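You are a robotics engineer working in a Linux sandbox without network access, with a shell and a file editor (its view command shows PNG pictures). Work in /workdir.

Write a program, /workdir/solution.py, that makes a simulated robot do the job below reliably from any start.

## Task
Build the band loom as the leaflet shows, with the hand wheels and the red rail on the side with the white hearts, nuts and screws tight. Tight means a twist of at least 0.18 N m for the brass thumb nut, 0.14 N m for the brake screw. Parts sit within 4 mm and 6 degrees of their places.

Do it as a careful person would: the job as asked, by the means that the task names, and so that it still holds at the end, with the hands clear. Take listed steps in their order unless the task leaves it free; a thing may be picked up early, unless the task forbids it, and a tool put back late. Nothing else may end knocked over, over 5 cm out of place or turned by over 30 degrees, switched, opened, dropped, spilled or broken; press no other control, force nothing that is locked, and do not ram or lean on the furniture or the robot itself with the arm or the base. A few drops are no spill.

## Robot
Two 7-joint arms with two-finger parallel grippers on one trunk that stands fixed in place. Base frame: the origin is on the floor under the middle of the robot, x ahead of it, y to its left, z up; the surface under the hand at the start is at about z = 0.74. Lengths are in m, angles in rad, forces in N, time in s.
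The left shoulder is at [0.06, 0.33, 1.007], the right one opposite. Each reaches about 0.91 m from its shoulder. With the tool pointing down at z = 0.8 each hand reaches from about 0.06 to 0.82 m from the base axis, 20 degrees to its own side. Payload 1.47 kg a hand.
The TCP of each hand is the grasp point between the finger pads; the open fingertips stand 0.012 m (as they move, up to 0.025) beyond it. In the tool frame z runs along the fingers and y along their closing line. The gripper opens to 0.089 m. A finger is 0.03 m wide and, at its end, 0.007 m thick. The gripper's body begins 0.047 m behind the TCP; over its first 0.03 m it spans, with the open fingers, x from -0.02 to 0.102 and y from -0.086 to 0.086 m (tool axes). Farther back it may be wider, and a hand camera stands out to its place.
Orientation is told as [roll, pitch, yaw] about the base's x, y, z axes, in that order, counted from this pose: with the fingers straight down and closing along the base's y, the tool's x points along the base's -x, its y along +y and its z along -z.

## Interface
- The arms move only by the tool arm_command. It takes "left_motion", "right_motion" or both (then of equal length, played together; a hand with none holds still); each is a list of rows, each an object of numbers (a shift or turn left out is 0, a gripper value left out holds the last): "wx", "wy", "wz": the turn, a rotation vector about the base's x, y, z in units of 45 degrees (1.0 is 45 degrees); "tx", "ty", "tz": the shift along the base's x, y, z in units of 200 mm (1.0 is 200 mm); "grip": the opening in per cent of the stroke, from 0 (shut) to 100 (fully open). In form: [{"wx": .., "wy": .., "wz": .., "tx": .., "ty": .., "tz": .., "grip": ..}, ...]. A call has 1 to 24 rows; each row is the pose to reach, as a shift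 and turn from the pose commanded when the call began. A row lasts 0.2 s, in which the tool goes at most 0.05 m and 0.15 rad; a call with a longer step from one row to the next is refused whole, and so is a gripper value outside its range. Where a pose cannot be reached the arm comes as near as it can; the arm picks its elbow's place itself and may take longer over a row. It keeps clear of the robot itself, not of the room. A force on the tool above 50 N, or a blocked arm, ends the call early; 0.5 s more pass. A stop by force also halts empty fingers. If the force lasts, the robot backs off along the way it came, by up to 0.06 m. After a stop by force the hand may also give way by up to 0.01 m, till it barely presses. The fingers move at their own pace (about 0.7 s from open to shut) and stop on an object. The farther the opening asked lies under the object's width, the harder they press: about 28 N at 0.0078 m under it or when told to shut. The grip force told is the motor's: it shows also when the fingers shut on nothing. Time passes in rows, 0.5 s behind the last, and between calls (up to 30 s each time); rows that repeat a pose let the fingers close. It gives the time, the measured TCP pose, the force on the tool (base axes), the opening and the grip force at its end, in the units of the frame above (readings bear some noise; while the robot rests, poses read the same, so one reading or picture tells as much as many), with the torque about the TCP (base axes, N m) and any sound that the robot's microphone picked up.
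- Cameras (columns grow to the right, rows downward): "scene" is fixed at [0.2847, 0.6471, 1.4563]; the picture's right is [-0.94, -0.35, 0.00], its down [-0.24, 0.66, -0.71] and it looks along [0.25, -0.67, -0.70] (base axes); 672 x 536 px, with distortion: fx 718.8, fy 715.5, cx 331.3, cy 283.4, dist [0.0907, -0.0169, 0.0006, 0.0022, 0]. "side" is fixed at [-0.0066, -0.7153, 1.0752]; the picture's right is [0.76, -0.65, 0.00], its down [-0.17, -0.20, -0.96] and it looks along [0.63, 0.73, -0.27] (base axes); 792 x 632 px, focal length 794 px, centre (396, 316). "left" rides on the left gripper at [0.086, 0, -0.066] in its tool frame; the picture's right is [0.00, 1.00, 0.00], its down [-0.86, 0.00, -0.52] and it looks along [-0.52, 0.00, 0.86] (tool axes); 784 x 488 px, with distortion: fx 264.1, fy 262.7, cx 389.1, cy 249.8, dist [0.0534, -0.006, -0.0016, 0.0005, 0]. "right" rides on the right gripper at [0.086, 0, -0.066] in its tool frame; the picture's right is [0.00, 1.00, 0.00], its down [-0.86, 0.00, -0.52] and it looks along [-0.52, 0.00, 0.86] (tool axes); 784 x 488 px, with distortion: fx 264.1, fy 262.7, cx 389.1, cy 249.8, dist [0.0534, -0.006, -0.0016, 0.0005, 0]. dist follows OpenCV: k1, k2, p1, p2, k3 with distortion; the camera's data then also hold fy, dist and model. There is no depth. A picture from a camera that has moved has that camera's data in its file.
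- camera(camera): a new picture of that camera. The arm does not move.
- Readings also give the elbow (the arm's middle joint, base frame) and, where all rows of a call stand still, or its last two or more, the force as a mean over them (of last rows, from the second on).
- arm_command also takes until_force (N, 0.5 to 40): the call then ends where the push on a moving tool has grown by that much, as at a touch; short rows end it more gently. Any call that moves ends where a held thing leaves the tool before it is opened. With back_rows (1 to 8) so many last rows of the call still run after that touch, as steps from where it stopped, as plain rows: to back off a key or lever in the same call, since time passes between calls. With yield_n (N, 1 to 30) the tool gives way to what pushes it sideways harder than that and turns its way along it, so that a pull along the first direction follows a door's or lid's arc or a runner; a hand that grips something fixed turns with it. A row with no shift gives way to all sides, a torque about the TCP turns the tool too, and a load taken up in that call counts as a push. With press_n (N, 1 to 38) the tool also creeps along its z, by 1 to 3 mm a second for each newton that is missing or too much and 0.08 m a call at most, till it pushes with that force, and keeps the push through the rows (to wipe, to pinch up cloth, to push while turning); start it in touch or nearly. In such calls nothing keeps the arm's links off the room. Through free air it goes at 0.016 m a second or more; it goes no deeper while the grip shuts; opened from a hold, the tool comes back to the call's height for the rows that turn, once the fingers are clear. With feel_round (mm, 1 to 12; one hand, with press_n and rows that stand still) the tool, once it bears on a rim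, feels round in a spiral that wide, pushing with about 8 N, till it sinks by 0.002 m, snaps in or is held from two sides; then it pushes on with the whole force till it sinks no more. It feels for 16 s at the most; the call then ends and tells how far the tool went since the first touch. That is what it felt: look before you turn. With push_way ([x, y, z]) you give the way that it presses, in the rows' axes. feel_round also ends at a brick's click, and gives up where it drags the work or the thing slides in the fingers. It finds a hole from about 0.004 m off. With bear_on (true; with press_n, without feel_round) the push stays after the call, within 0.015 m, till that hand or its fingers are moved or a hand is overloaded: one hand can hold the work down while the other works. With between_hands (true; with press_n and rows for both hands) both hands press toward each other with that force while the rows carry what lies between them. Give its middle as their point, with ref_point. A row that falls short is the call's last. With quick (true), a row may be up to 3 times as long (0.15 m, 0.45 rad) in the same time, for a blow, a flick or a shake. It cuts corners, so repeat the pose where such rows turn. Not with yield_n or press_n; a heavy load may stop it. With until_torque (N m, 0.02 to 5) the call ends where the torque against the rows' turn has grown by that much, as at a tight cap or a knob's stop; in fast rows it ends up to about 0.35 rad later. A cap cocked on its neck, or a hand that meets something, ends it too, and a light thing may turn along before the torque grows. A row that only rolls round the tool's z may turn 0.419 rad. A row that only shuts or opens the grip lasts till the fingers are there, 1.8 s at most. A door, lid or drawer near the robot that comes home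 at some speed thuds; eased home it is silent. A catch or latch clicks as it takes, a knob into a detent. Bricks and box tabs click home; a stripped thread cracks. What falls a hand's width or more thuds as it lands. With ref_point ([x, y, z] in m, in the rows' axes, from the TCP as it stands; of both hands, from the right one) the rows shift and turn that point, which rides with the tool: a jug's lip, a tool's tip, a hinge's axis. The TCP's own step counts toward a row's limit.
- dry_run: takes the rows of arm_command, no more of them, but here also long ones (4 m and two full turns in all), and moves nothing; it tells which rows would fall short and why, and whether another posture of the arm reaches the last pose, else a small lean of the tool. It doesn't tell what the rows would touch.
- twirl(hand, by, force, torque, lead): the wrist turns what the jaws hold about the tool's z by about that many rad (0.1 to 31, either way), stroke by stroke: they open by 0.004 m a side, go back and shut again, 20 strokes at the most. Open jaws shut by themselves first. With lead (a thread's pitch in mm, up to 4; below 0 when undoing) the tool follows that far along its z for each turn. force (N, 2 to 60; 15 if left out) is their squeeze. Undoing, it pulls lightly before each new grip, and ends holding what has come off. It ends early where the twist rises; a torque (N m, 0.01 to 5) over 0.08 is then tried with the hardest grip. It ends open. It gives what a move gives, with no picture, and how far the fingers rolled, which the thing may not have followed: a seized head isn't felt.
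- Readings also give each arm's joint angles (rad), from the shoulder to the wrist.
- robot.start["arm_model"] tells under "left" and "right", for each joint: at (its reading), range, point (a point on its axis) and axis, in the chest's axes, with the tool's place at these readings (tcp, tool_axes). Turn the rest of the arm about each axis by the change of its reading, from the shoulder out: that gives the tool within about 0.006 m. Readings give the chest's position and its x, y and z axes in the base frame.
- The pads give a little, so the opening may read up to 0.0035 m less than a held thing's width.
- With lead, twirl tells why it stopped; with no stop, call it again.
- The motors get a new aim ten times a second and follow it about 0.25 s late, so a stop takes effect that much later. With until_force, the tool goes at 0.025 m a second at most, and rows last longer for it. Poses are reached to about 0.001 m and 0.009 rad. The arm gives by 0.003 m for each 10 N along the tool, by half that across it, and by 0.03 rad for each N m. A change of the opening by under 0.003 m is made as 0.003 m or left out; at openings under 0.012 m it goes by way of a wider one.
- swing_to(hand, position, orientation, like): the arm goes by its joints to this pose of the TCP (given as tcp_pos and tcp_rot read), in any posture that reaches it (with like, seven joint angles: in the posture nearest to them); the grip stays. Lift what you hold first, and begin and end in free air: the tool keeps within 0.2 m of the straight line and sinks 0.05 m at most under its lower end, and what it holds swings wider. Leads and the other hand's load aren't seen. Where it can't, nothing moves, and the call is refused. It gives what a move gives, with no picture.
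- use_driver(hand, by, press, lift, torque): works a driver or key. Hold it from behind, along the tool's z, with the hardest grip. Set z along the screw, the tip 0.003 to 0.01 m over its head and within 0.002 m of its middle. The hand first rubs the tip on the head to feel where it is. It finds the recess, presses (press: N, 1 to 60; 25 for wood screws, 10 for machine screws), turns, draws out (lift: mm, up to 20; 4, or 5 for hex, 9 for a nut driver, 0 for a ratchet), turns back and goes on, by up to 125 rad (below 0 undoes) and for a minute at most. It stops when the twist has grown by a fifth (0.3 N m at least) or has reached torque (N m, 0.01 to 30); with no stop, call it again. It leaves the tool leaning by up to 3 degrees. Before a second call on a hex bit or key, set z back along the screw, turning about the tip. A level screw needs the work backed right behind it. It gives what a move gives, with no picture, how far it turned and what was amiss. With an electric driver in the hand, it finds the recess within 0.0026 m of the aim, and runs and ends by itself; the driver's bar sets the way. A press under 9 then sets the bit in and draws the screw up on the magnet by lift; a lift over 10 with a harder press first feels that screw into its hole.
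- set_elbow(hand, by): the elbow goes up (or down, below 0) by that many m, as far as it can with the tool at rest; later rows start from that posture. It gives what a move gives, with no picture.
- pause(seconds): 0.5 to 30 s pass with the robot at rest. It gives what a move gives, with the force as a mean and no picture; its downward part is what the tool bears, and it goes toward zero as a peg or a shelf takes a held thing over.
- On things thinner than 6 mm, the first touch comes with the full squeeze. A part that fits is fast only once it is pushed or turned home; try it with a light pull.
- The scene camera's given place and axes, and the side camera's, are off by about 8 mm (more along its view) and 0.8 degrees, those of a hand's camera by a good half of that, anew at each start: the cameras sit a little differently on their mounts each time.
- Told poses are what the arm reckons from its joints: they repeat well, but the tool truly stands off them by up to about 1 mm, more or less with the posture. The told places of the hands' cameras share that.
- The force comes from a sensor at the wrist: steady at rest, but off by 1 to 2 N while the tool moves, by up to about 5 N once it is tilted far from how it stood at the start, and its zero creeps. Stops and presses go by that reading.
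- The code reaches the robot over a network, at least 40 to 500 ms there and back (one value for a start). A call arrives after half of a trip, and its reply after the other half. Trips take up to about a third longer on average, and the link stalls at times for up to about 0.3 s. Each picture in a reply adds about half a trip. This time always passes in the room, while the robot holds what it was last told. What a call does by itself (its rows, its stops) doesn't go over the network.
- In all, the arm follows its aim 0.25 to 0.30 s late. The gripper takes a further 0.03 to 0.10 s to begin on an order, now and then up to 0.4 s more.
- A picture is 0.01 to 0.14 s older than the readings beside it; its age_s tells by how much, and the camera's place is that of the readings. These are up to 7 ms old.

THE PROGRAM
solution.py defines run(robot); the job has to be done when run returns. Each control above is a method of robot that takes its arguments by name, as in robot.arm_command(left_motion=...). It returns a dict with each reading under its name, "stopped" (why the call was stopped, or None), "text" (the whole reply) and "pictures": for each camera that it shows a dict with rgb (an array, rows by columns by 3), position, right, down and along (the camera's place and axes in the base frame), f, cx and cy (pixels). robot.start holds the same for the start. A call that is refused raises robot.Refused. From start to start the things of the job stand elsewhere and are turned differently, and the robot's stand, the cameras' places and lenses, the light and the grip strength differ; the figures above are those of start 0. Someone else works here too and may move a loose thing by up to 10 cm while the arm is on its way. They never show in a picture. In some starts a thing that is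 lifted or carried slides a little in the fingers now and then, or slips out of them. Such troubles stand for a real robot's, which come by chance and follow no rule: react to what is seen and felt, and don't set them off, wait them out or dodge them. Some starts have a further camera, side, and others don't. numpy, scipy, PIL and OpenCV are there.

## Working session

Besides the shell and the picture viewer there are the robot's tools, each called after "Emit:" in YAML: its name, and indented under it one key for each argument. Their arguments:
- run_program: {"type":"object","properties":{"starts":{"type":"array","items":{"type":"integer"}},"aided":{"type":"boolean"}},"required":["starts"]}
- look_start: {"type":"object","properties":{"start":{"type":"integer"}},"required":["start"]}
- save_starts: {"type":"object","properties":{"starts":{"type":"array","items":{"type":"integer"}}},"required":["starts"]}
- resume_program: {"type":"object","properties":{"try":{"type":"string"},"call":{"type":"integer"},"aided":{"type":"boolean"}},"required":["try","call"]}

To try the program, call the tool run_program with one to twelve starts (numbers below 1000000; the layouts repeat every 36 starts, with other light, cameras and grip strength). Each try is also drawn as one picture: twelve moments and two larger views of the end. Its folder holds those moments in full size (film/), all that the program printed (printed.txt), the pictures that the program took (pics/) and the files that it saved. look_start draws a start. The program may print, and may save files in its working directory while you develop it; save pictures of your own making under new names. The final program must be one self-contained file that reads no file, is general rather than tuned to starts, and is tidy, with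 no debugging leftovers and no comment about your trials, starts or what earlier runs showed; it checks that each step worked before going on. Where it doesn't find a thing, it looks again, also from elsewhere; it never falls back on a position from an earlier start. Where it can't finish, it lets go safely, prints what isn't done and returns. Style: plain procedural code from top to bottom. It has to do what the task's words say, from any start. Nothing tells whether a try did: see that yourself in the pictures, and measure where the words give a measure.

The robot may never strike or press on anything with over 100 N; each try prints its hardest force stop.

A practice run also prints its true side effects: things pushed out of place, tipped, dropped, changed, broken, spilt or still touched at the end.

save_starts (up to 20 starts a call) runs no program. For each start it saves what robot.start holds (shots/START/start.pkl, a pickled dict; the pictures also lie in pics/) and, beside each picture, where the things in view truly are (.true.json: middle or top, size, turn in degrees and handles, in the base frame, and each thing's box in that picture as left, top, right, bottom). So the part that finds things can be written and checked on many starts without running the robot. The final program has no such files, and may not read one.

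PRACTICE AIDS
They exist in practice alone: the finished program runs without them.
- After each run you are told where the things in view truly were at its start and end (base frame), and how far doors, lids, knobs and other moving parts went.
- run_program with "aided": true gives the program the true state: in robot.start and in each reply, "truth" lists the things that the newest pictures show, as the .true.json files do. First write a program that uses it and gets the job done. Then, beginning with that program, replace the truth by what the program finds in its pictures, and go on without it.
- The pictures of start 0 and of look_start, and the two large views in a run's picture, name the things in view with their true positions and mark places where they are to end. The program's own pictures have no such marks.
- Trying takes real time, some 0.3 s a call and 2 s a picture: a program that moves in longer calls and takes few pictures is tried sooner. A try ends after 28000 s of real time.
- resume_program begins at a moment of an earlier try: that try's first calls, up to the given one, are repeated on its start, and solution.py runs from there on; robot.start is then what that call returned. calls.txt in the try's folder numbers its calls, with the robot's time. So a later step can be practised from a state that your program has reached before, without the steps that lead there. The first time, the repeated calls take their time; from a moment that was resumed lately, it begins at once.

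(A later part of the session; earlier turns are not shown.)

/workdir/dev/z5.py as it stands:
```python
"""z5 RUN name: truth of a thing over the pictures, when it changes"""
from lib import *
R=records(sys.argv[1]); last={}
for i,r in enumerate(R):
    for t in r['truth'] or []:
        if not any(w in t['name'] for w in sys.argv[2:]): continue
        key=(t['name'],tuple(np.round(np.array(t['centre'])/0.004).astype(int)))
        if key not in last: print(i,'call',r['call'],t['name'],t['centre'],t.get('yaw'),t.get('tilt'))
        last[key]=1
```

```bash
cd /workdir; cat src/e_find.py
```

```text
# ---------------------------------------------------------------- finding things

def covers(kind, points, margin):
    """Which points lie over the mat or the base, grown by the margin."""
    over = np.zeros(len(points), bool)
    for thing in every(kind):
        reach = S["models"][kind]["boxes"][0, 1, :2] + margin
        over |= (np.abs(apply(inverse(thing["pose"]), points)[:, :2]) < reach).all(1)
    return over


def grounded(points, margin):
    """The points set down on each surface that may bear a thing there."""
    points = points * [1, 1, 0]
    off_base = ~covers("base", points, -margin)
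    return np.vstack([points[off_base & ~covers("mat", points, -margin)] + TABLE_Z * Z,
                      points[off_base & covers("mat", points, margin)] + MAT_Z * Z,
                      points[covers("base", points, margin)] + BASE_Z * Z])


def lattice(low, high, step):
    """The whole multiples of a step that lie in a box."""
    ranges = [np.arange(np.ceil(a / step), b / step + 1e-6) for a, b in zip(low, high)]
    return step * np.stack(np.meshgrid(*ranges), -1).reshape(-1, 3)


def tops_of(boxes):
    """The middles of the tops of the boxes' upright hulls, and the hulls' half sizes."""
    halves = (np.abs(boxes[0][:, :3, :3]) @ boxes[1][..., None])[..., 0]
    return boxes[0][:, :3, 3] + halves * Z, halves


def perches(model, low, high, step):
    """Grid points in a box at which a thing may lie on others or hang from them."""
    boxes, margin = obstacles(lost(S["things"])), max(model["radius"] - 0.012, 0.004)
    points = [lattice(np.maximum(top - half * [1, 1, 0] - margin, low),
                      np.minimum(top + half * [1, 1, 0] + [margin, margin, min(model["radius"], 0.045)], high), step)
              for top, half, size in zip(*tops_of(boxes), boxes[1]) if np.median(size) < 0.05]
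    return np.unique(np.vstack(points), axis=0)


def ground_under(point):
    return BASE_Z if covers("base", point[None], 0)[0] else MAT_Z if covers("mat", point[None], 0)[0] else TABLE_Z


def orientations(model, step, leaning):
    """The orientations in which a thing may lie, or else lean."""
    ups = model["rests"]
    if leaning:
        slopes = [a for a in np.arange(0, 360, 22.5) if a % 90 or model["round"]]
        ups = [turn(axis, a) @ up for axis, up in ((Y, Z), (X, Z), (Z, X))[:3 - 2 * model["round"]] for a in slopes]
    headings = turn(Z, np.arange(0, 360, 180 / np.ceil(min(model["size"] / step * 1.2, 45))))
    R = np.concatenate([headings @ turn_onto(up, Z) for up in ups])
    return R[distinct(model, R, 3 if len(headings) > 40 else 7)]


def search_step(model):
    return np.clip(model["size"] / 14, 2.5 * MM, 8 * MM)


def prepared(view, colour, others):
    """A view with its distances to the edges of a colour, and the depth at which known things block it."""
    depth = np.where(view["free"], np.float32(9), np.float32(0))
    for thing in others:
        if thing["kind"] not in ("mat", "base", "leaflet"):
            for box in S["models"][thing["kind"]]["hulls"]:
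                uv, local = project(view, apply(thing["pose"], list(itertools.product(*box.T))))
                if local[:, 2].min() > 0.02:
                    hull = cv2.fillConvexPoly(np.zeros(depth.shape, np.uint8), cv2.convexHull(uv.astype(np.int32)), 1)
                    np.minimum(depth, local[:, 2].max(), out=depth, where=hull > 0)
    coloured = has_colour(view["rgb"], colour).astype(np.uint8)
    distances = edge_distances(view, coloured)
    return dict(view, distances=distances, depth=depth.astype(np.float16),
                nearest=np.where(cv2.dilate(coloured, np.ones((7, 7))), distances.min(0), np.uint8(255)))


def in_sight(view, points):
    """Which points a prepared view shows, their pixels and their depths."""
    uv, local = project(view, points)
    return (at_pixels(view["depth"], uv) > local[..., 2]) & (local[..., 2] > 0.03), uv, local[..., 2]


def match(model, poses, views, slack, least=-1):
    """How well the outline at each pose lies on edges in the views; poses that fall under the least are given up."""
    tally, alive = np.zeros((len(poses), 2)), np.ones(len(poses), bool)
    for view in views:
        shown = np.flatnonzero(alive)
        shown = shown[in_sight(view, poses[shown, :3, 3])[0] | (model["size"] > 0.1)]
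        for first in range(0, len(shown), 4000):
            some = shown[first:first + 4000]
            tally[some] += np.transpose(outline_match(model, poses[some], view, slack))
        alive &= tally[:, 1] > least * tally[:, 0] - 0.2
    return alive * tally[:, 1] / (tally[:, 0] + 0.6)


def guesses(model, views, middle, reach, effort):
    """Poses on a grid round a place at which the model may be, the likeliest first.

    By the effort, it lies flat (0), may also lean (1), or rests on other things (2).
    """
    step, thickness = search_step(model), np.sort(model["high"] - model["low"])[1]
    low, high = np.r_[np.subtract(middle[:2], reach) - step / 2, 0], np.r_[np.add(middle[:2], reach) + step / 2, 0]
    flat, leaning, points = orientations(model, step, False), orientations(model, step, True), lattice(low, high, step)
    ground = grounded(points, min(model["size"] / 3, 0.03)) if every("mat") else points + MAT_Z * Z
    choices = [(ground, flat)]
    if effort == 2:
        choices = [(perches(model, low + 0.76 * Z, high + 0.91 * Z, step), np.concatenate([flat, leaning]))]
    elif effort == 1:
        choices.append((ground, leaning))
    elif model["size"] < 0.05:
        choices.append((ground[covers("mat", ground, 0.02) & ~covers("mat", ground, -0.01)], leaning))
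    poses, scores = np.zeros((0, 4, 4)), np.zeros(0)
    for points, R in choices:
        heights = np.round(lowest(model, R), 3) * (effort < 2)
        for height in np.unique(heights):
            seeds, votes = points + height * Z, np.zeros((2, len(points)))
            for view in views:
                shown, uv, depth = in_sight(view, seeds)
                near = at_pixels(view["nearest"], uv)
                votes += [shown, shown & (near < 255) & (near * depth / view["f"] / 4 < thickness / 2 + step)]
            seeds = seeds[(votes[1] >= min(len(views), 2)) & (votes[1] >= 0.5 * votes[0])]
            for some in np.array_split(seeds, len(seeds) * np.sum(heights == height) // 40000 + 1):
                fresh = pose(some[:, None], R[heights == height]).reshape(-1, 4, 4)
                fresh = fresh[fresh[:, 2, 3] - np.tile(lowest(model, R[heights == height]), len(some)) > TABLE_Z - step]
                poses, scores = np.concatenate([poses, fresh]), np.r_[scores, match(model, fresh, views, step, 0.35)]
                best = np.argsort(-scores)[:min(np.count_nonzero(scores), 20000)]
                poses, scores = poses[best], scores[best]
    return poses


def polished(model, poses, views):
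    """The best matching pose round each of these rough ones, and its match."""
    random = np.random.default_rng(0)
    for reach in search_step(model) * np.array([0.9, 0.45, 0.25]):
        steps = random.uniform(-reach, reach, (90, 4)) * (np.arange(90) > 0)[:, None]
        tries = pose(poses[:, None, :3, 3] + steps[:, :3] * [1, 1, 0.3],
                     turn(Z, np.degrees(steps[:, 3] / model["radius"])) @ poses[:, None, :3, :3])
        scores = match(model, tries.reshape(-1, 4, 4), views, reach / 2).reshape(len(poses), -1)
        poses = tries[np.arange(len(poses)), scores.argmax(1)]
    return poses, scores.max(1)


def laid_flat(model, T):
    """The pose in which the thing rests on the surface under it, if it nearly does."""
    ups = (model["flips"] @ model["rests"].T).transpose(0, 2, 1).reshape(-1, 3)
    up = T[2, :3]
    if model["round"]:
        ups = np.c_[np.outer(length(ups[:, :2]), unit(up[:2])), ups[:, 2]]
    rest = ups[np.argmax(ups @ up)]
    if rest @ up < 0.96:
        return None
    R = turn_onto(T[:3, :3] @ rest, Z) @ T[:3, :3]
    return pose([*T[:2, 3], ground_under(T[:3, 3]) + lowest(model, R)], R)


def settle(kind, T, views, others):
    """Fits a thing as it lies flat and as it leans; gives the merit and the pose of the more credible fit."""
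    model, fits = S["models"][kind], []
    free = fit_pose(kind, T, views, others, (3, 3, 2, 1.5))
    flat = laid_flat(model, T)
    flat = laid_flat(model, free) if flat is None else pose(T[:3, 3], flat[:3, :3])
    if flat is not None:
        flat = fit_pose(kind, flat, views, others, (3, 2, 1.5, 1.5), (0.02, 0.02, 3e-4, 1e-4, 1e-4, 0.5))
        fits.append((merit(kind, flat, views, others) - hovering(kind, flat, others), flat))
    fits.append((merit(kind, free, views, others) - hovering(kind, free, others) - 0.05, free))
    return max(fits, key=lambda fit: fit[0])


def hovering(kind, T, others):
    """What speaks against a pose that rests on nothing, or sinks into a surface or a thing, unless it is at a seat."""
    if any(length(spot_pose(seat)[:2, 3] - T[:2, 3]) < 4 * MM for seat in empty_seats(kind)):
        return 0
    model = S["models"][kind]
    levels = grounded(apply(T, model["edges"][:, :3]), 4 * MM)[:, 2] if every("mat") else np.array([TABLE_Z, MAT_Z])
    height = T[2, 3] - lowest(model, T[:3, :3]) - levels
    here, lower = gaps(placed_boxes(model, shifted(T, np.outer([0, -4 * MM], Z))), obstacles(lost(S["things"]))).min(1)
    most = 0.03 if lower < min(here - 2 * MM, 0) else 0.12
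    off_ground = np.clip(20 * (height - 2 * MM), 0, most) + np.clip(25 * (-height - 1 * MM), 0, 0.5)
    buried = [inside(S["models"][other["kind"]], apply(inverse(other["pose"]) @ T, model["patches"][-1][0])).mean()
              for other in others if T[2, 2] < 0.95]
    return off_ground.min() + 0.3 * sum(buried)


def look_alikes(model, T):
    """Other poses in which the thing would fill much the same room: turned over or round, in rows slid along."""
    extent, middle = model["high"] - model["low"], (model["high"] + model["low"]) / 2
    if model["size"] < 0.06:
        bulk, R = model["body"].mean(0), orientations(model, 0.003, False)
        level, ground = T[2, 3] - lowest(model, T[:3, :3]), ground_under(T[:3, 3])
        poses = pose(apply(T, bulk) - R @ bulk, R)
        poses[:, 2, 3] = (level if level > ground + 0.012 else ground) + lowest(model, R)
        return np.concatenate([poses, [T @ pose(2 * bulk[2] * Z, turn(X, 180))]])[:, None]
    R = Rotation.create_group("O").as_matrix()
    R = np.concatenate([[np.eye(3)], R[np.abs(np.abs(R) @ extent - extent).max(1) < 5 * MM]])
    poses = [T @ pose(middle - r @ middle, r) for r in R[distinct(model, R, 10)]]
    poses = np.array([other for other in poses if (laid_flat(model, other) is None) == (laid_flat(model, T) is None)])
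    slides = np.arange(-48, 49, 4) * MM if model["size"] > 0.1 else [0]
    return shifted(poses[:, None], np.outer(slides, T[:3, np.argmax(extent)]))


def best_alike(kind, fit, views, others):
    """The merit and the pose of the most credible one among a fit, its look-alikes and its twin."""
    model = S["models"][kind]
    rows = look_alikes(model, fit[1])
    if rows.shape[1] == 1 and len(rows) < 25:
        rows = polished(model, rows[:, 0], views)[0][:, None]
    rough = np.array([[merit(kind, T, views[:3], others, 4) for T in row] for row in rows])
    tries = [rows[k, rough[k].argmax()] for k in np.argsort(-rough.max(1))[:3]]
    score, T = max([fit] + [settle(kind, T, views, others) for T in tries], key=lambda fit: fit[0])
    if "twin" in SHAPES[kind]:
        twin = settle(kind, T @ model["twin"], views, others)
        if twin[0] + 0.01 * twin_gain(kind, T, views, others) > score:
            return max(twin[0], score - 0.03), twin[1]
    return score, T


def leans_round(kind, T, views, others):
    """The likeliest poses in which the thing would lean a little more or less, on the same ground."""
    model = S["models"][kind]
    R = np.concatenate([turn(turn(Z, a) @ X, [10, 22]) for a in range(0, 360, 45)]) @ T[:3, :3]
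    poses = pose(T[:3, 3] + np.outer(lowest(model, R) - lowest(model, T[:3, :3]), Z), R)
    rough, scores = polished(model, poses, views)
    fitted = [fit_pose(kind, T, views, others, (8, 6, 4, 3, 2)) for T in poses if model["size"] > 0.06]
    return [*rough[np.argsort(-scores)[:3]], *sorted(fitted, key=lambda T: -merit(kind, T, views, others))[:2]]


def overlaps(kind, T, others):
    """Whether a thing at a pose would lie in one of the others, or under the leaflet."""
    body = apply(T, S["models"][kind]["body"])
    for other in others:
        model, local = S["models"][other["kind"]], apply(inverse(other["pose"]), body)
        zenith = 9 * other["pose"][2, :3]
        within = blocked(model, local, zenith, 0) if other["kind"] == "leaflet" else inside(model, local)
        if within.mean() > {"base": 0.45, "leaflet": 0.6, "mat": 1}.get(other["kind"], 0.25):
            return True
    return False


def nearest_views(views, point, count):
    """The prepared views that show a point from nearest by."""
    showing = [view for view in views if in_sight(view, point)[0]]
    return sorted(showing, key=lambda view: length(project(view, point)[1]))[:count]


def empty_seats(kind):
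    return [seat for seat in S["seats"] if seat["kind"] == kind and seat["on"]["pose"] is not None and not seat["part"]]


def likely_poses(kind, middle, reach):
    """Sets of poses near a place: where lost things of this kind were, and at all depths in each empty seat."""
    sets = [t["last"][None] for t in lost(S["things"]) if t["kind"] == kind and t.get("last") is not None]
    for seat in empty_seats(kind):
        rises = np.arange(-THREAD * bool(seat["torque"]), min(seat["depth"], 0.025), 0.003)
        sets.append(shifted(spot_pose(seat), np.outer(rises, Z)))
    return [poses for poses in sets if (np.abs(poses[0, :2, 3] - middle[:2]) < np.add(reach, 0.01)).all()]


def candidates(kind, views, middle, reach, effort, count):
    """The best fitting thing of this kind at each of the likeliest places."""
    model, others, places, found = S["models"][kind], known(), [], []
    views = [prepared(view, model["colour"], others) for view in views]
    poses = guesses(model, views, middle, reach, effort)
    for T in likely_poses(kind, middle, reach) * (effort < 2):
        near = nearest_views(views, T[0, :3, 3], 6)
        if near:
            places.append((*polished(model, T, near), near))
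    while len(poses) and len(places) < 3 * count + 2:
        here = length(poses[:, :3, 3] - poses[0, :3, 3]) < min(0.4 * model["size"], 0.03)
        tries, poses = poses[here][:300], poses[~here]
        near = nearest_views(views, tries[0, :3, 3], 6)
        if near and not overlaps(kind, tries[0], others):
            places.append((*polished(model, tries[distinct(model, tries[:, :3, :3], 25)[:6]], near), near))
    for tries, scores, near in sorted(places, key=lambda place: -place[1].max()):
        tries = tries[np.argsort(-scores)[:3]]
        if len(found) == count or overlaps(kind, tries[0], [c for c in found if c["merit"] > SURE]):
            continue
        fits = [settle(kind, T, near, others) for T in tries]
        score, T = max(fits, key=lambda fit: fit[0])
        beaten = 0.2
        while effort and beaten < score < SURE:
            beaten = score + 0.02
            fits += [settle(kind, lean, near, others) for lean in leans_round(kind, T, near, others)]
            score, T = max(fits, key=lambda fit: fit[0])
        if score > 0.3:
            score, T = best_alike(kind, (score, T), near, others)
        plain = [dict(view, distances=None, depth=None, nearest=None) for view in near[:4]]
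        found.append(dict(kind=kind, pose=T, merit=score, views=plain))
    return found


def merit(kind, T, views, others, radius=2.5):
    score, count = agreement(kind, T, views, others, radius, np.inf if S["models"][kind]["round"] else 1.5)
    return score * count / (count + 0.25)


def known(without=()):
    return [t for t in S["things"] if t["pose"] is not None and not any(t is w for w in without)]


def find(things, views, middle, reach, least=SURE, thorough=False):
    """Gives the things that have no pose the best fitting ones near a place; tells the doubtful fits left over."""
    kinds = [thing["kind"] for thing in lost(things)]
    passes = [0] if not thorough else [1, 2] if S["seats"] else [1]
    found = [c for kind, effort in itertools.product(sorted(set(kinds)), passes)
             for c in candidates(kind, views, middle, reach, effort, len(kinds) + 2)]
    found.sort(key=lambda c: -c["merit"])
    for c in found:
        waiting = [thing for thing in lost(things) if thing["kind"] == c["kind"]]
        if waiting and c["merit"] > least and not overlaps(c["kind"], c["pose"], known()):
            waiting[0].update(c)
            if S["models"][c["kind"]]["footed"]:
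                tell_foot(waiting[0])
    return [c for c in found if c["merit"] > 0.25 and not overlaps(c["kind"], c["pose"], known())]


def tell_foot(thing):
    """A post's foot is the end that it was before; else the lower end or, if it has toppled, the one nearer the mat."""
    T, last, mat = thing["pose"], thing.get("last"), every("mat")[0]
    ends = apply(inverse(mat["pose"]) @ T, np.outer([-0.03, 0.03], Z))
    upright = np.diff(3 * ends[:, 2] + (np.abs(ends[:, :2]) - S["models"]["mat"]["high"][:2]).max(1))[0]
    if last is not None and abs(last[:3, 2] @ T[:3, 2]) > 0.7:
        upright = last[:3, 2] @ T[:3, 2]
    if upright < 0:
        thing["pose"] = T @ pose(R=turn(Y, 180))
    if abs(T[2, 2]) < 0.8:
        thing["toppled"] = True


def lost(things):
    return [thing for thing in things if thing["pose"] is None]


def look(hand, target, count, distance=0.26):
    """Takes pictures of a place from sides that differ as much as the arm allows."""
    ray = CAMERA_AXES @ unit(np.array([0, -0.3, 1]))
    downward = turn(Y, np.degrees(np.arcsin(-ray[0]))) @ TOOL_AT_ZERO
    leans = [np.eye(3)] + [turn(turn(Z, a) @ X, b) for a in range(0, 360, 30) for b in (18, 33, 48)]
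    R = (np.array(leans)[:, None] @ turn(Z, np.arange(0, 360, 30)) @ downward).reshape(-1, 3, 3)
    R = R[R[:, 2, 2] < -0.7]
    tools, rays = pose(target - R @ (CAMERA_AT + distance * ray), R), R @ ray
    joints, usable = in_reach(hand, tools)
    around = obstacles()
    usable &= (hand_room(tools, FULL_GAP, around) > 0.015) & (arm_room(hand, joints, around) > 0.015)
    for other in known():
        if length(other["pose"][:3, 3] - target) > 0.03 and other["kind"] not in ("mat", "base"):
            model, back = S["models"][other["kind"]], inverse(other["pose"])
            usable &= ~blocked(model, apply(back, target - distance * rays), apply(back, target), 0)
    views, fresh = [], np.full(len(R), 2.0)
    while len(views) < count and usable.any():
        effort = np.abs(joints - natural_joints(hand)).max(1)
        k = np.argmax(np.where(usable, fresh - 0.2 * effort - 2 * np.abs(rays[:, 2] + 0.92) - R[:, 2, 2], -9))
        usable[k] = False
        try:
            travel(hand, tools[k], None if S["held"][hand] else FULL_GAP)
        except Blocked:
            continue
        views.append(take_view(hand))
        apart = np.arccos(np.clip((np.einsum("nij,ij->n", R, R[k]) - 1) / 2, -1, 1))
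        fresh = np.minimum(fresh, np.minimum(length(rays - rays[k]) / 0.6, 1) + np.minimum(apart / 1.4, 1))
    return views


def reset_calibration(views):
    S.update(mount=dict.fromkeys(HANDS, np.eye(4)), zero=dict.fromkeys(HANDS, np.zeros(7)))
    for view in views:
        place_view(view)


def calibrate(views, radii):
    """Finds how the cameras sit on their mounts and how far the joints read off, together with the base's pose."""
    base = every("base")[0]
    prior = np.diag(1 / np.square([1, 1, 1e-6, 1e-6, 1e-6, 1] + 2 * ([0.0015] * 6 + [0.0003] * 7)))
    for radius in radii:
        offsets = [np.r_[step_between(S["mount"][hand], np.eye(4)), -S["zero"][hand]] for hand in HANDS]
        H, g = prior.copy(), prior @ np.concatenate([np.zeros(6), *offsets])
        for view in views:
            edges = shown_edges(S["models"]["base"], base["pose"], view, known([base]))
            edges = edges[np.abs(edges[:, 2]) < 1e-4]
            if len(edges) > 30:
                e = edge_misses(edges, base["pose"], view, radius)
                shift, spin = view["levers"][:3].T, view["levers"][3:].T
                shift = shift + np.cross(spin, base["pose"][:3, 3] - view["tool"][:3, 3])
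                by_arm = np.c_[e["by_camera"], -e["by_thing"] @ np.c_[shift, spin].T]
                J = np.hstack([e["by_thing"]] + [by_arm * (view["hand"] == hand) for hand in HANDS])
                H, g = H + J.T * e["weight"] @ J, g + J.T * e["weight"] @ e["miss"]
        steps = np.linalg.solve(H, g)
        base["pose"] = nudged(base["pose"], steps[:6])
        for hand, step in zip(HANDS, steps[6:].reshape(2, 13)):
            S["mount"][hand] = S["mount"][hand] @ nudged(np.eye(4), step[:6])
            S["zero"][hand] = S["zero"][hand] + step[6:]
        for view in views:
            place_view(view)
```

```bash
cd /workdir; cat src/d_see.py; cat dev/z10.py
```

```text
# ---------------------------------------------------------------- pictures

def make_view(picture, hand, tool, levers, gap):
    """A picture freed of its distortion, with its edges and the part of it that the fingers leave free."""
    f, cx, cy = picture["f"], picture["cx"], picture["cy"]
    height, width = picture["rgb"].shape[:2]
    lens, ideal = (np.array([[f, 0, cx], [0, fy, cy], [0, 0, 1]]) for fy in (picture.get("fy", f), f))
    u, v = cv2.initUndistortRectifyMap(lens, np.array(picture.get("dist", np.zeros(5)), float), None, ideal,
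                                       (width, height), cv2.CV_32FC1)
    rgb = cv2.GaussianBlur(cv2.remap(picture["rgb"].astype(np.float32), u, v, cv2.INTER_CUBIC), (0, 0), 0.6)
    axes = Rotation.from_matrix(np.array([picture["right"], picture["down"], picture["along"]]).T).as_matrix()
    view = dict(hand=hand, told=tool, levers=levers, on_tool=inverse(tool) @ pose(picture["position"], axes),
                gap=gap, f=f, centre=np.array([cx, cy]), rgb=np.clip(rgb + 0.5, 0, 255).astype(np.uint8),
                framed=(u > 3) & (u < width - 4) & (v > 3) & (v < height - 4))
    place_view(view)
    balance_view(view)
    fingers = np.zeros((height, width), np.uint8)
    for box in finger_model(gap)["boxes"]:
        corners = project(view, apply(view["tool"], list(itertools.product(*box.T))))[0]
        cv2.fillConvexPoly(fingers, cv2.convexHull(corners.astype(np.int32)), 1)
    view["free"] = view["framed"] & (cv2.dilate(fingers, np.ones((9, 9))) == 0)
    dx, dy = (cv2.Sobel(rgb, cv2.CV_32F, *order) for order in ((1, 0), (0, 1)))
    heading = np.arctan2((2 * dx * dy).sum(2), (dx * dx - dy * dy).sum(2)) / 2 + np.pi / 2
    edges = cv2.Canny(dx.astype(np.int16), dy.astype(np.int16), 22, 40, L2gradient=True) > 0
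    view["edges"] = np.where(edges & view["free"], (heading * 16 / np.pi).astype(int) % 16, -9).astype(np.int8)
    return view


def take_view(hand):
    picture = command("camera", camera=hand)["pictures"][hand]
    return make_view(picture, hand, *joint_state(hand), finger_gap(hand))


def place_view(view):
    """Sets where the tool and its camera truly stood, by the calibration."""
    view["tool"] = nudged(view["told"], view["levers"] @ S["zero"][view["hand"]])
    view["camera"] = view["tool"] @ view["on_tool"] @ S["mount"][view["hand"]]


def balance_view(view):
    """Takes the camera's colour cast out of a picture; what is blown out stays white."""
    gains = S["gains"][view["hand"]]
    view["rgb"] = np.minimum(view["rgb"] * gains + 0.5, 255 * gains.min()).astype(np.uint8)


def project(view, points):
    """Pixels of points, and the points in the camera's frame."""
    local = apply(inverse(view["camera"]), points)
    return local[..., :2] / np.maximum(local[..., 2:], 1e-3) * view["f"] + view["centre"], local


def at_pixels(image, uv):
    """The picture's values at pixels; those outside it read as its border."""
    height, width = image.shape[:2]
    rows, columns = np.clip(uv[..., 1] + 0.5, 0, height - 1), np.clip(uv[..., 0] + 0.5, 0, width - 1)
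    return image[rows.astype(int), columns.astype(int)]


def has_colour(rgb, colour):
    """Which pixels of a picture have the colour."""
    hue, saturation, brightness = cv2.split(cv2.cvtColor(rgb * np.float32(1 / 255), cv2.COLOR_RGB2HSV))
    return np.any([((hue - h0) % 360 <= h1 - h0) & (saturation >= s0) & (saturation <= s1) & (brightness >= b0)
                   & (brightness <= b1) for h0, h1, s0, s1, b0, b1 in COLOURS[colour]], 0)


def edge_distances(view, coloured):
    """For 8 headings, each pixel's distance in quarter pixels to an edge that runs that way beside the colour."""
    edges = np.where(cv2.dilate(coloured, np.ones((5, 5))) > 0, view["edges"], -9)
    away = (((edges < 0) | ((edges - 2 * k + 1) & 15 > 3)).astype(np.uint8) for k in range(8))
    distances = (np.minimum(cv2.distanceTransform(a, cv2.DIST_L2, 3), 63) for a in away)
    return np.array([cv2.convertScaleAbs(d, alpha=4) for d in distances])


def outline_match(model, poses, view, slack, edges=None):
    """For many poses: the share of the outline that is in the picture, and the share that lies near edges."""
    T = (inverse(view["camera"]) @ poses).astype(np.float32)
    if edges is None:
        way = -unit(np.einsum("nij,ni->nj", T[:, :3, :3], T[:, :3, 3]))
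        row = np.minimum(np.arccos(np.clip(way[:, 2], -1, 1)) * 12 / np.pi, 11).astype(int)
        column = (np.arctan2(way[:, 1], way[:, 0]) * 12 / np.pi + 12).astype(int) % 24
        edges = outline_table(model)[row * 24 + column]
    turned = edges.reshape(*edges.shape[:-2], -1, 3).astype(np.float32) @ np.swapaxes(T[:, :3, :3], 1, 2)
    points, tangents = turned[:, 0::2] + T[:, None, :3, 3], turned[:, 1::2]
    depth = np.maximum(points[..., 2], 1e-3)
    x, y = points[..., 0] / depth, points[..., 1] / depth
    heading = np.arctan2(tangents[..., 1] - y * tangents[..., 2], tangents[..., 0] - x * tangents[..., 2])
    height, width = view["free"].shape
    u = np.clip(x * view["f"] + np.float32(view["centre"][0] + 0.5), 0, width - 1).astype(np.int32)
    v = np.clip(y * view["f"] + np.float32(view["centre"][1] + 0.5), 0, height - 1).astype(np.int32)
    shown = view["free"][v, u]
    away = view["distances"][(heading * (8 / np.pi) + 8).astype(np.int32) % 8, v, u]
    near = 1 - away / np.minimum(6 + 4 * slack * view["f"] / depth, 250)
    return shown.mean(1), (shown * np.maximum(near, 0)).mean(1)


def unhidden(view, points, others):
    """Which points none of the other things hides."""
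    eye, seen = view["camera"][:3, 3], np.ones(len(points), bool)
    sight = unit(points - eye)
    for other in others:
        model, back = S["models"][other["kind"]], inverse(other["pose"])
        close = np.flatnonzero(length(np.cross(sight, other["pose"][:3, 3] - eye)) < model["radius"])
        if len(close) and other["kind"] != "mat":
            seen[close] &= ~blocked(model, apply(back, points[close]), apply(back, eye), -0.4 * MM)
    return seen


def shown_edges(model, T, view, others):
    """The model's edge points that a view shows, in the model's frame."""
    eye = view["camera"][:3, 3]
    edges = visible_edges(model, apply(inverse(T), eye))
    points, back = apply(T, edges[:, :3]), inverse(view["tool"])
    keep = at_pixels(view["framed"], project(view, points)[0])
    keep &= ~blocked(finger_model(view["gap"]), apply(back, points), apply(back, eye), 1 * MM)
    return edges[keep][unhidden(view, points[keep], others)]


def edge_misses(edges, T, view, radius):
    """How far across, in pixels, the nearest picture edge is from each model edge point, and how that changes."""
    points = apply(T, edges[:, :3])
    uv, local = project(view, points)
    along = unit(project(view, points + 0.2 * MM * edges[:, 3:] @ T[:3, :3].T)[0] - uv)
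    across = along[:, ::-1] * [-1, 1]
    offsets = np.arange(-np.ceil(radius) - 1, np.ceil(radius) + 1.1, 0.5)
    grid = (uv[:, None, None] + across[:, None, None] * offsets[:, None]
            + along[:, None, None] * np.array([-1, 1])[:, None, None]).astype(np.float32).reshape(len(uv), -1, 2)
    strips = cv2.remap(view["rgb"], grid, None, cv2.INTER_CUBIC).astype(np.float32).reshape(len(uv), 2, -1, 3)
    profile = strips.mean(1)
    slope = length(profile[:, 2:] - profile[:, :-2])
    before, peak, after = slope[:, :-2], slope[:, 1:-1], slope[:, 2:]
    straight = length(strips[:, 0, 2:-2] - strips[:, 1, 2:-2]) < peak + 3
    offsets = offsets[2:-2] + 0.25 * (before - after) / np.minimum(before - 2 * peak + after, -1e-6)
    merit = np.where((peak >= before) & (peak > after) & (peak > 4) & straight & (np.abs(offsets) < radius),
                     peak / (peak + 8) * np.exp(-(offsets / radius) ** 2), 0)
    best = np.arange(len(uv)), merit.argmax(1)
    pull = np.c_[across, -(across * local[:, :2]).sum(1) / local[:, 2]] * view["f"] / local[:, 2:]
    miss = np.where(merit[best] > 0, offsets[best], 0)
    weight = np.where(merit[best] > 0, peak[best] / (peak[best] + 8) / (1 + (3 * miss / radius) ** 2), 0)
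    outward = pull @ view["camera"][:3, :3].T
    return dict(miss=miss, weight=weight, by_thing=np.c_[outward, np.cross(points - T[:3, 3], outward)],
                by_camera=-np.c_[pull, np.cross(local, pull)])


def fit_pose(kind, T, views, others=(), radii=(4, 3, 2, 1.5, 1.5), spread=(0.02, 0.02, 0.02, 0.5, 0.5, 0.5),
             axes=np.eye(3)):
    """Moves a model onto the edges in the views; spread tells how far it may shift and turn along the axes."""
    model, start = S["models"][kind], T
    both = np.kron(np.eye(2), axes)
    prior = both @ np.diag(1 / np.square(spread)) @ both.T
    for k, radius in enumerate(radii):
        if k % 2 == 0:
            shown = [(view, shown_edges(model, T, view, others)) for view in views]
        H, g = prior.copy(), prior @ step_between(T, start)
        for view, edges in shown:
            if len(edges) > 5:
                e = edge_misses(edges, T, view, radius)
                H += e["by_thing"].T * e["weight"] @ e["by_thing"]
                g += e["by_thing"].T * e["weight"] @ e["miss"]
        T = nudged(T, np.linalg.solve(H, g))
    return T


def colour_share(model, T, view, others):
    """How well the thing's colour shows where it should, from 0 to 1."""
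    shares = [1]
    for patch, colour in model["patches"]:
        points = apply(T, patch)
        uv = project(view, points)[0]
        coloured = has_colour(at_pixels(view["rgb"], uv)[None], colour)[0]
        coloured = coloured[unhidden(view, points, others) & at_pixels(view["free"], uv)]
        shares.append((coloured.sum() + 1) / (0.7 * len(coloured) + 1))
    return min(shares)


def edge_scores(model, T, view, others, radius=2.5):
    """The model's edge points that a view shows, and how well each lies on an edge of the picture, from 0 to 1."""
    edges = shown_edges(model, T, view, others)
    if len(edges) < 6:
        return edges[:0], np.zeros(0)
    e = edge_misses(edges, T, view, radius)
    return edges, (e["weight"] > 0) * np.exp(-(e["miss"] / (0.48 * radius)) ** 2)


def agreement(kind, T, views, others=(), radius=2.5, cap=np.inf):
    """How well the views bear out a thing at a pose, from 0 to 1, and how many whole views of it they hold.

    It counts no more than cap times what its edges along any one axis score, for stripes can mimic the long ones.
    """
    model, found, shown = S["models"][kind], np.zeros(3), np.zeros(3)
    for view in views:
        edges, scores = edge_scores(model, T, view, others, radius)
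        if len(edges):
            shares = edges[:, 3:] ** 2 / len(visible_edges(model, apply(inverse(T), view["camera"][:3, 3])))
            found, shown = found + scores @ shares * colour_share(model, T, view, others), shown + shares.sum(0)
    score = found.sum() / max(shown.sum(), 1e-9)
    return min(score, cap * np.min((found + 0.05 * score + 1e-9) / (shown + 0.05))), shown.sum()


def twin_gain(kind, T, views, others):
    """By how many edge points the views bear out a part's twin pose better than this one."""
    model = S["models"][kind]
    here, twin = (sum((edge_scores(model, U, view, others)[1] - 0.4).sum() for view in views)
                  for U in (T, T @ model["twin"]))
    return twin - here
"""evidence for a part against its turned-over twin, on recorded close views"""
from top import *
offline()
def evidence(kind,T,view,others,base=0.4):
    model=S['models'][kind]; edges=shown_edges(model,T,view,others)
    if len(edges)<6: return 0
    e=edge_misses(edges,T,view,2.5)
    return ((e['weight']>0)*np.exp(-(e['miss']/1.2)**2)-base).sum()
TW={'red rail':6,'blue rail':6,'nut':4}
rows=[]
for run in sys.argv[2:]:
    for i,r in enumerate(records(run)):
        if i<21: continue
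        cam=r['tool']
        close=[t for t in r['things'] if t['kind'] in TW and t['pose'] is not None and length(t['pose'][:3,3]-cam[:3,3])<(0.1 if 'rail' in t['kind'] else 0.085) and not r['held']]
        if not close: continue
        v=at(r)
        for t in close:
            k=t['kind']; others=known([t]); sc,cnt,T=refit(t,[v],others)
            if sc<0.4: continue
            a=evidence(k,T,v,others); b=evidence(k,T@pose(TW[k]*MM*Z,turn(X,180)),v,others)
            tr=[q for q in r['truth'] or [] if NAMES.get(q['name'],q['name'])==k and length(np.array(q['centre'])-T[:3,3])<0.012]
            tilt=np.degrees(np.arccos(np.clip(T[2,2],-1,1)))
            rows.append((k,run,i,round(sc,2),round(a-b,1),round(tilt),tr[0]['tilt'] if tr else None,round(T[2,3]*1000)))
pickle.dump(rows,open(sys.argv[1],'wb'))
```

```bash
cd /workdir; sed -n 1014,1068p runs/036_start4058/log.txt | cut -c1-200; cd dev;  OMP_NUM_THREADS=1 python3 z5.py 036_start4058 "brake rail" "screw" | grep -v block | head -70
```

```text
[3048 1738] PLAN screw left 3.6 final
[3056 1751] #727 arm_c r n=20  p=[380.7, -471.3, 1019.7] r=[2, 5, -172] F=[-0.2, 0.2, 0.5] gap=88.9 q357=[0.1, 0.1, -0.6] 
[3058 1753] #728 arm_c r n=7  p=[330.1, -519.6, 1060.3] r=[0, 0, 145] F=[-0.5, 0.8, 0.1] gap=88.9 q357=[0.1, 0.1, -0.1] 
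[3062 1758] #729 arm_c l n=20  p=[481.4, -109.1, 887.6] r=[6, 45, 101] F=[0.1, 0.2, -0.3] gap=39.5 q357=[0.4, 1.2, -1.7] 
[3063 1759] #730 arm_c l n=5  p=[442.8, -152.8, 814.9] r=[0, 45, 91] F=[0.0, 0.3, -0.3] gap=39.5 q357=[0.5, 1.3, -2.0] 
[3064 1759] #731 picture 184 left
[3064 1759] pick screw 0.77 [-0.2  0.9 -0.   0.2  0.   6. ] [443.6, -217.3, 761.1] yaw -88.3 tilt 90.0
[3065 1761] #732 arm_c l n=2  p=[441.6, -162.9, 805.2] r=[0, 45, 91] F=[-0.1, 0.4, -0.3] gap=39.5 q357=[0.5, 1.3, -2.0] 
[3068 1765] #733 arm_c l n=16 {'until_force': 4} p=[443.6, -191.2, 776.3] r=[0, 45, 91] F=[0.0, 0.4, -0.3] gap=39.5 q357=[0.5, 1.4, -2.1] 
[3071 1766] #734 arm_c l n=1  p=[443.7, -191.0, 776.3] r=[0, 45, 91] F=[0.0, 0.4, -0.2] gap=25.5 q357=[0.5, 1.4, -2.1] 
[3074 1768] #735 arm_c l n=3 {'until_force': 7} p=[442.7, -190.8, 806.6] r=[0, 45, 91] F=[0.1, 0.3, -0.7] gap=25.5 q357=[0.5, 1.3, -2.0] 
[3081 1773] #736 arm_c l n=20  p=[557.7, 90.3, 939.6] r=[35, -27, -158] F=[-0.1, 0.0, -0.7] gap=25.5 q357=[-0.0, 0.9, 0.3] 
[3084 1776] #737 arm_c l n=11  p=[545.0, 204.4, 890.2] r=[0, -45, -105] F=[-0.1, 0.2, -0.3] gap=25.5 q357=[-0.2, 0.8, 0.8] 
[3085 1776] #738 picture 185 left
[3087 1776] in hand 0.33 [0.3 1.8 0.2 0.2] 0.36 [ 1.000e-01  1.800e+00 -1.000e-01 -1.161e+02] SLID
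[3087 1776] loom [0.85 0.82] [1.3 0.5 1.3]
[3087 1776] ref 0.01 [-0.7 -0.8  0.   0.3 -0.  -4.4]
[3093 1781] #739 arm_c l n=14  p=[588.2, 105.4, 957.7] r=[9, -1, -179] F=[-0.3, 0.1, -0.3] gap=25.5 q357=[-0.0, 0.2, 0.3] 
[3094 1781] #740 picture 186 left
[3099 1785] #741 arm_c l n=16  p=[586.0, 105.5, 957.0] r=[-9, -1, 89] F=[0.1, 0.3, -0.3] gap=25.5 q357=[0.1, -0.1, -1.1] 
[3100 1785] #742 picture 187 left
[3105 1790] #743 arm_c l n=16  p=[583.5, 80.2, 958.4] r=[0, -19, 0] F=[0.0, 0.0, -0.5] gap=25.5 q357=[0.2, -0.3, -2.5] 
[3106 1790] #744 picture 188 left
[3107 1790] loom [0.9  0.86] [-1.4 -1.2 -1.2]
[3113 1795] #745 arm_c l n=20  p=[554.8, 177.8, 909.1] r=[14, 4, 148] F=[0.2, 0.1, -0.4] gap=25.5 q357=[-0.0, 0.3, -0.5] 
[3118 1799] #746 arm_c l n=17  p=[543.0, 202.6, 891.1] r=[0, -38, -105] F=[-0.2, 0.3, -0.2] gap=25.5 q357=[-0.2, 0.7, 0.9] 
[3119 1799] #747 picture 189 left
[3121 1799] in hand 0.57 [ 0.1  0.1  0.1 -0.2] 0.38 [-0.1 -0.1  0.2 -6.2] 
[3122 1799] loom [0.89 0.84] [1.2 0.9 1.8]
[3122 1799] ref 0.01 [ 1.1 -1.   0.   0.2 -0.   7.6]
[3124 1802] #748 arm_c l n=3  p=[544.4, 203.0, 892.4] r=[0, -39, -105] F=[0.0, 0.1, -0.6] gap=25.5 q357=[-0.2, 0.7, 0.9] 
[3130 1806] #749 arm_c l n=20 {'until_force': 4} p=[544.6, 203.9, 867.5] r=[0, -38, -105] F=[0.1, 0.2, -0.4] gap=25.5 q357=[-0.2, 0.8, 0.9] 
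[3133 1809] #750 arm_c l n=7 {'until_force': 4} p=[544.6, 203.5, 860.3] r=[0, -39, -105] F=[0.1, 0.5, -0.2] gap=25.5 q357=[-0.2, 0.8, 0.8] 
[3133 1809] left -5.5 aim, at [ 0.   0.  -0.2  0.4] push [0.3 0.2]
[3135 1810] #751 arm_c l n=1  p=[544.7, 203.6, 860.5] r=[0, -39, -105] F=[0.1, 0.4, -0.1] gap=39.9 q357=[-0.2, 0.8, 0.8] 
[3136 1811] #752 arm_c l n=4  p=[553.3, 237.6, 903.3] r=[0, -39, -105] F=[0.2, 0.2, -0.5] gap=39.9 q357=[-0.2, 0.7, 0.9] 
[3137 1811] #753 picture 190 left
[3137 1811] loom [0.88 0.85] [-0.  -0.5 -1.5]
[3138 1811] ref 0.01 [ 0.4 -0.8  0.   0.2 -0.  -1.4]
[3138 1811] placed 0.01 [-2.   0.3 -0.1 -1.  -4.8  0. ]
[3138 1811] TROUBLE the screw needs a second look
[3140 1814] #754 arm_c l n=9  p=[578.6, 89.6, 957.9] r=[9, -1, -149] F=[0.0, 0.3, -0.3] gap=88.5 q357=[-0.1, 0.2, 0.9] 
[3141 1814] #755 picture 191 left
[3144 1819] #756 arm_c l n=15  p=[576.7, 88.3, 956.4] r=[-9, -1, 119] F=[0.1, 0.2, -0.2] gap=88.5 q357=[0.1, -0.2, -0.5] 
[3145 1819] #757 picture 192 left
[3148 1823] #758 arm_c l n=15  p=[576.1, 113.1, 954.0] r=[-16, -15, 30] F=[0.1, 0.0, -0.2] gap=88.5 q357=[0.2, -0.1, -2.2] 
[3149 1823] #759 picture 193 left
[3150 1823] loom [0.82 0.79] [-0.9  0.1 -0.6]
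[3152 1826] #760 arm_c l n=7  p=[538.9, 225.7, 980.7] r=[-9, -1, 59] F=[0.3, -0.1, -0.3] gap=88.5 q357=[0.1, 0.1, -1.9] 
[3153 1826] #761 picture 194 left
[3156 1830] #762 arm_c l n=15  p=[520.6, 244.7, 972.7] r=[15, 5, 153] F=[0.1, 0.0, -0.1] gap=88.5 q357=[0.0, 0.3, -0.6] 
[3157 1830] #763 picture 195 left
[3160 1834] #764 arm_c l n=15  p=[470.6, 197.3, 966.2] r=[28, -3, -117] F=[0.2, 0.1, -0.3] gap=88.5 q357=[0.2, 0.5, 1.0] 
[3161 1834] #765 picture 196 left
[3164 1834] found again screw [532.8, 144.6, 767.1] yaw -177.0 tilt 1.0 0.59 False loose
0 call 6 brake rail [0.465, 0.08, 0.757] -90.0 0
0 call 6 brake screw [0.435, -0.307, 0.761] 54.0 90
28 call 70 brake screw [0.437, -0.306, 0.761] 4.0 90
66 call 280 brake rail [0.467, 0.085, 0.757] -89.0 0
73 call 302 brake rail [0.541, 0.081, 0.876] -90.0 1
74 call 310 brake rail [0.542, 0.08, 0.827] -90.0 0
141 call 565 brake rail [0.565, -0.076, 0.813] -82.0 154
198 call 774 brake screw [0.441, 0.108, 0.773] -49.0 91
199 call 779 brake screw [0.44, 0.108, 0.761] -45.0 90
204 call 796 brake screw [0.541, 0.19, 0.864] 61.0 2
205 call 798 brake screw [0.596, 0.102, 0.926] -11.0 44
206 call 800 brake screw [0.591, 0.098, 0.927] -117.0 45
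207 call 802 brake screw [0.586, 0.081, 0.926] 164.0 27
208 call 805 brake screw [0.539, 0.188, 0.863] 62.0 1
209 call 811 brake screw [0.628, 0.091, 0.785] -36.0 90
217 call 831 brake screw [0.441, -0.219, 0.773] -1.0 89
218 call 836 brake screw [0.451, -0.218, 0.761] 1.0 90
223 call 856 brake screw [0.542, 0.188, 0.865] 135.0 1
224 call 858 brake screw [0.594, 0.101, 0.927] 71.0 44
226 call 862 brake screw [0.588, 0.08, 0.928] -117.0 27
228 call 871 brake screw [0.542, 0.191, 0.831] 134.0 0
271 call 1003 brake rail [0.572, -0.079, 0.812] -83.0 154
359 call 1211 brake rail [0.57, -0.081, 0.811] -81.0 154
477 call 1532 brake rail [0.568, -0.083, 0.811] -80.0 155
491 call 1575 brake rail [0.569, -0.084, 0.81] -80.0 155
```

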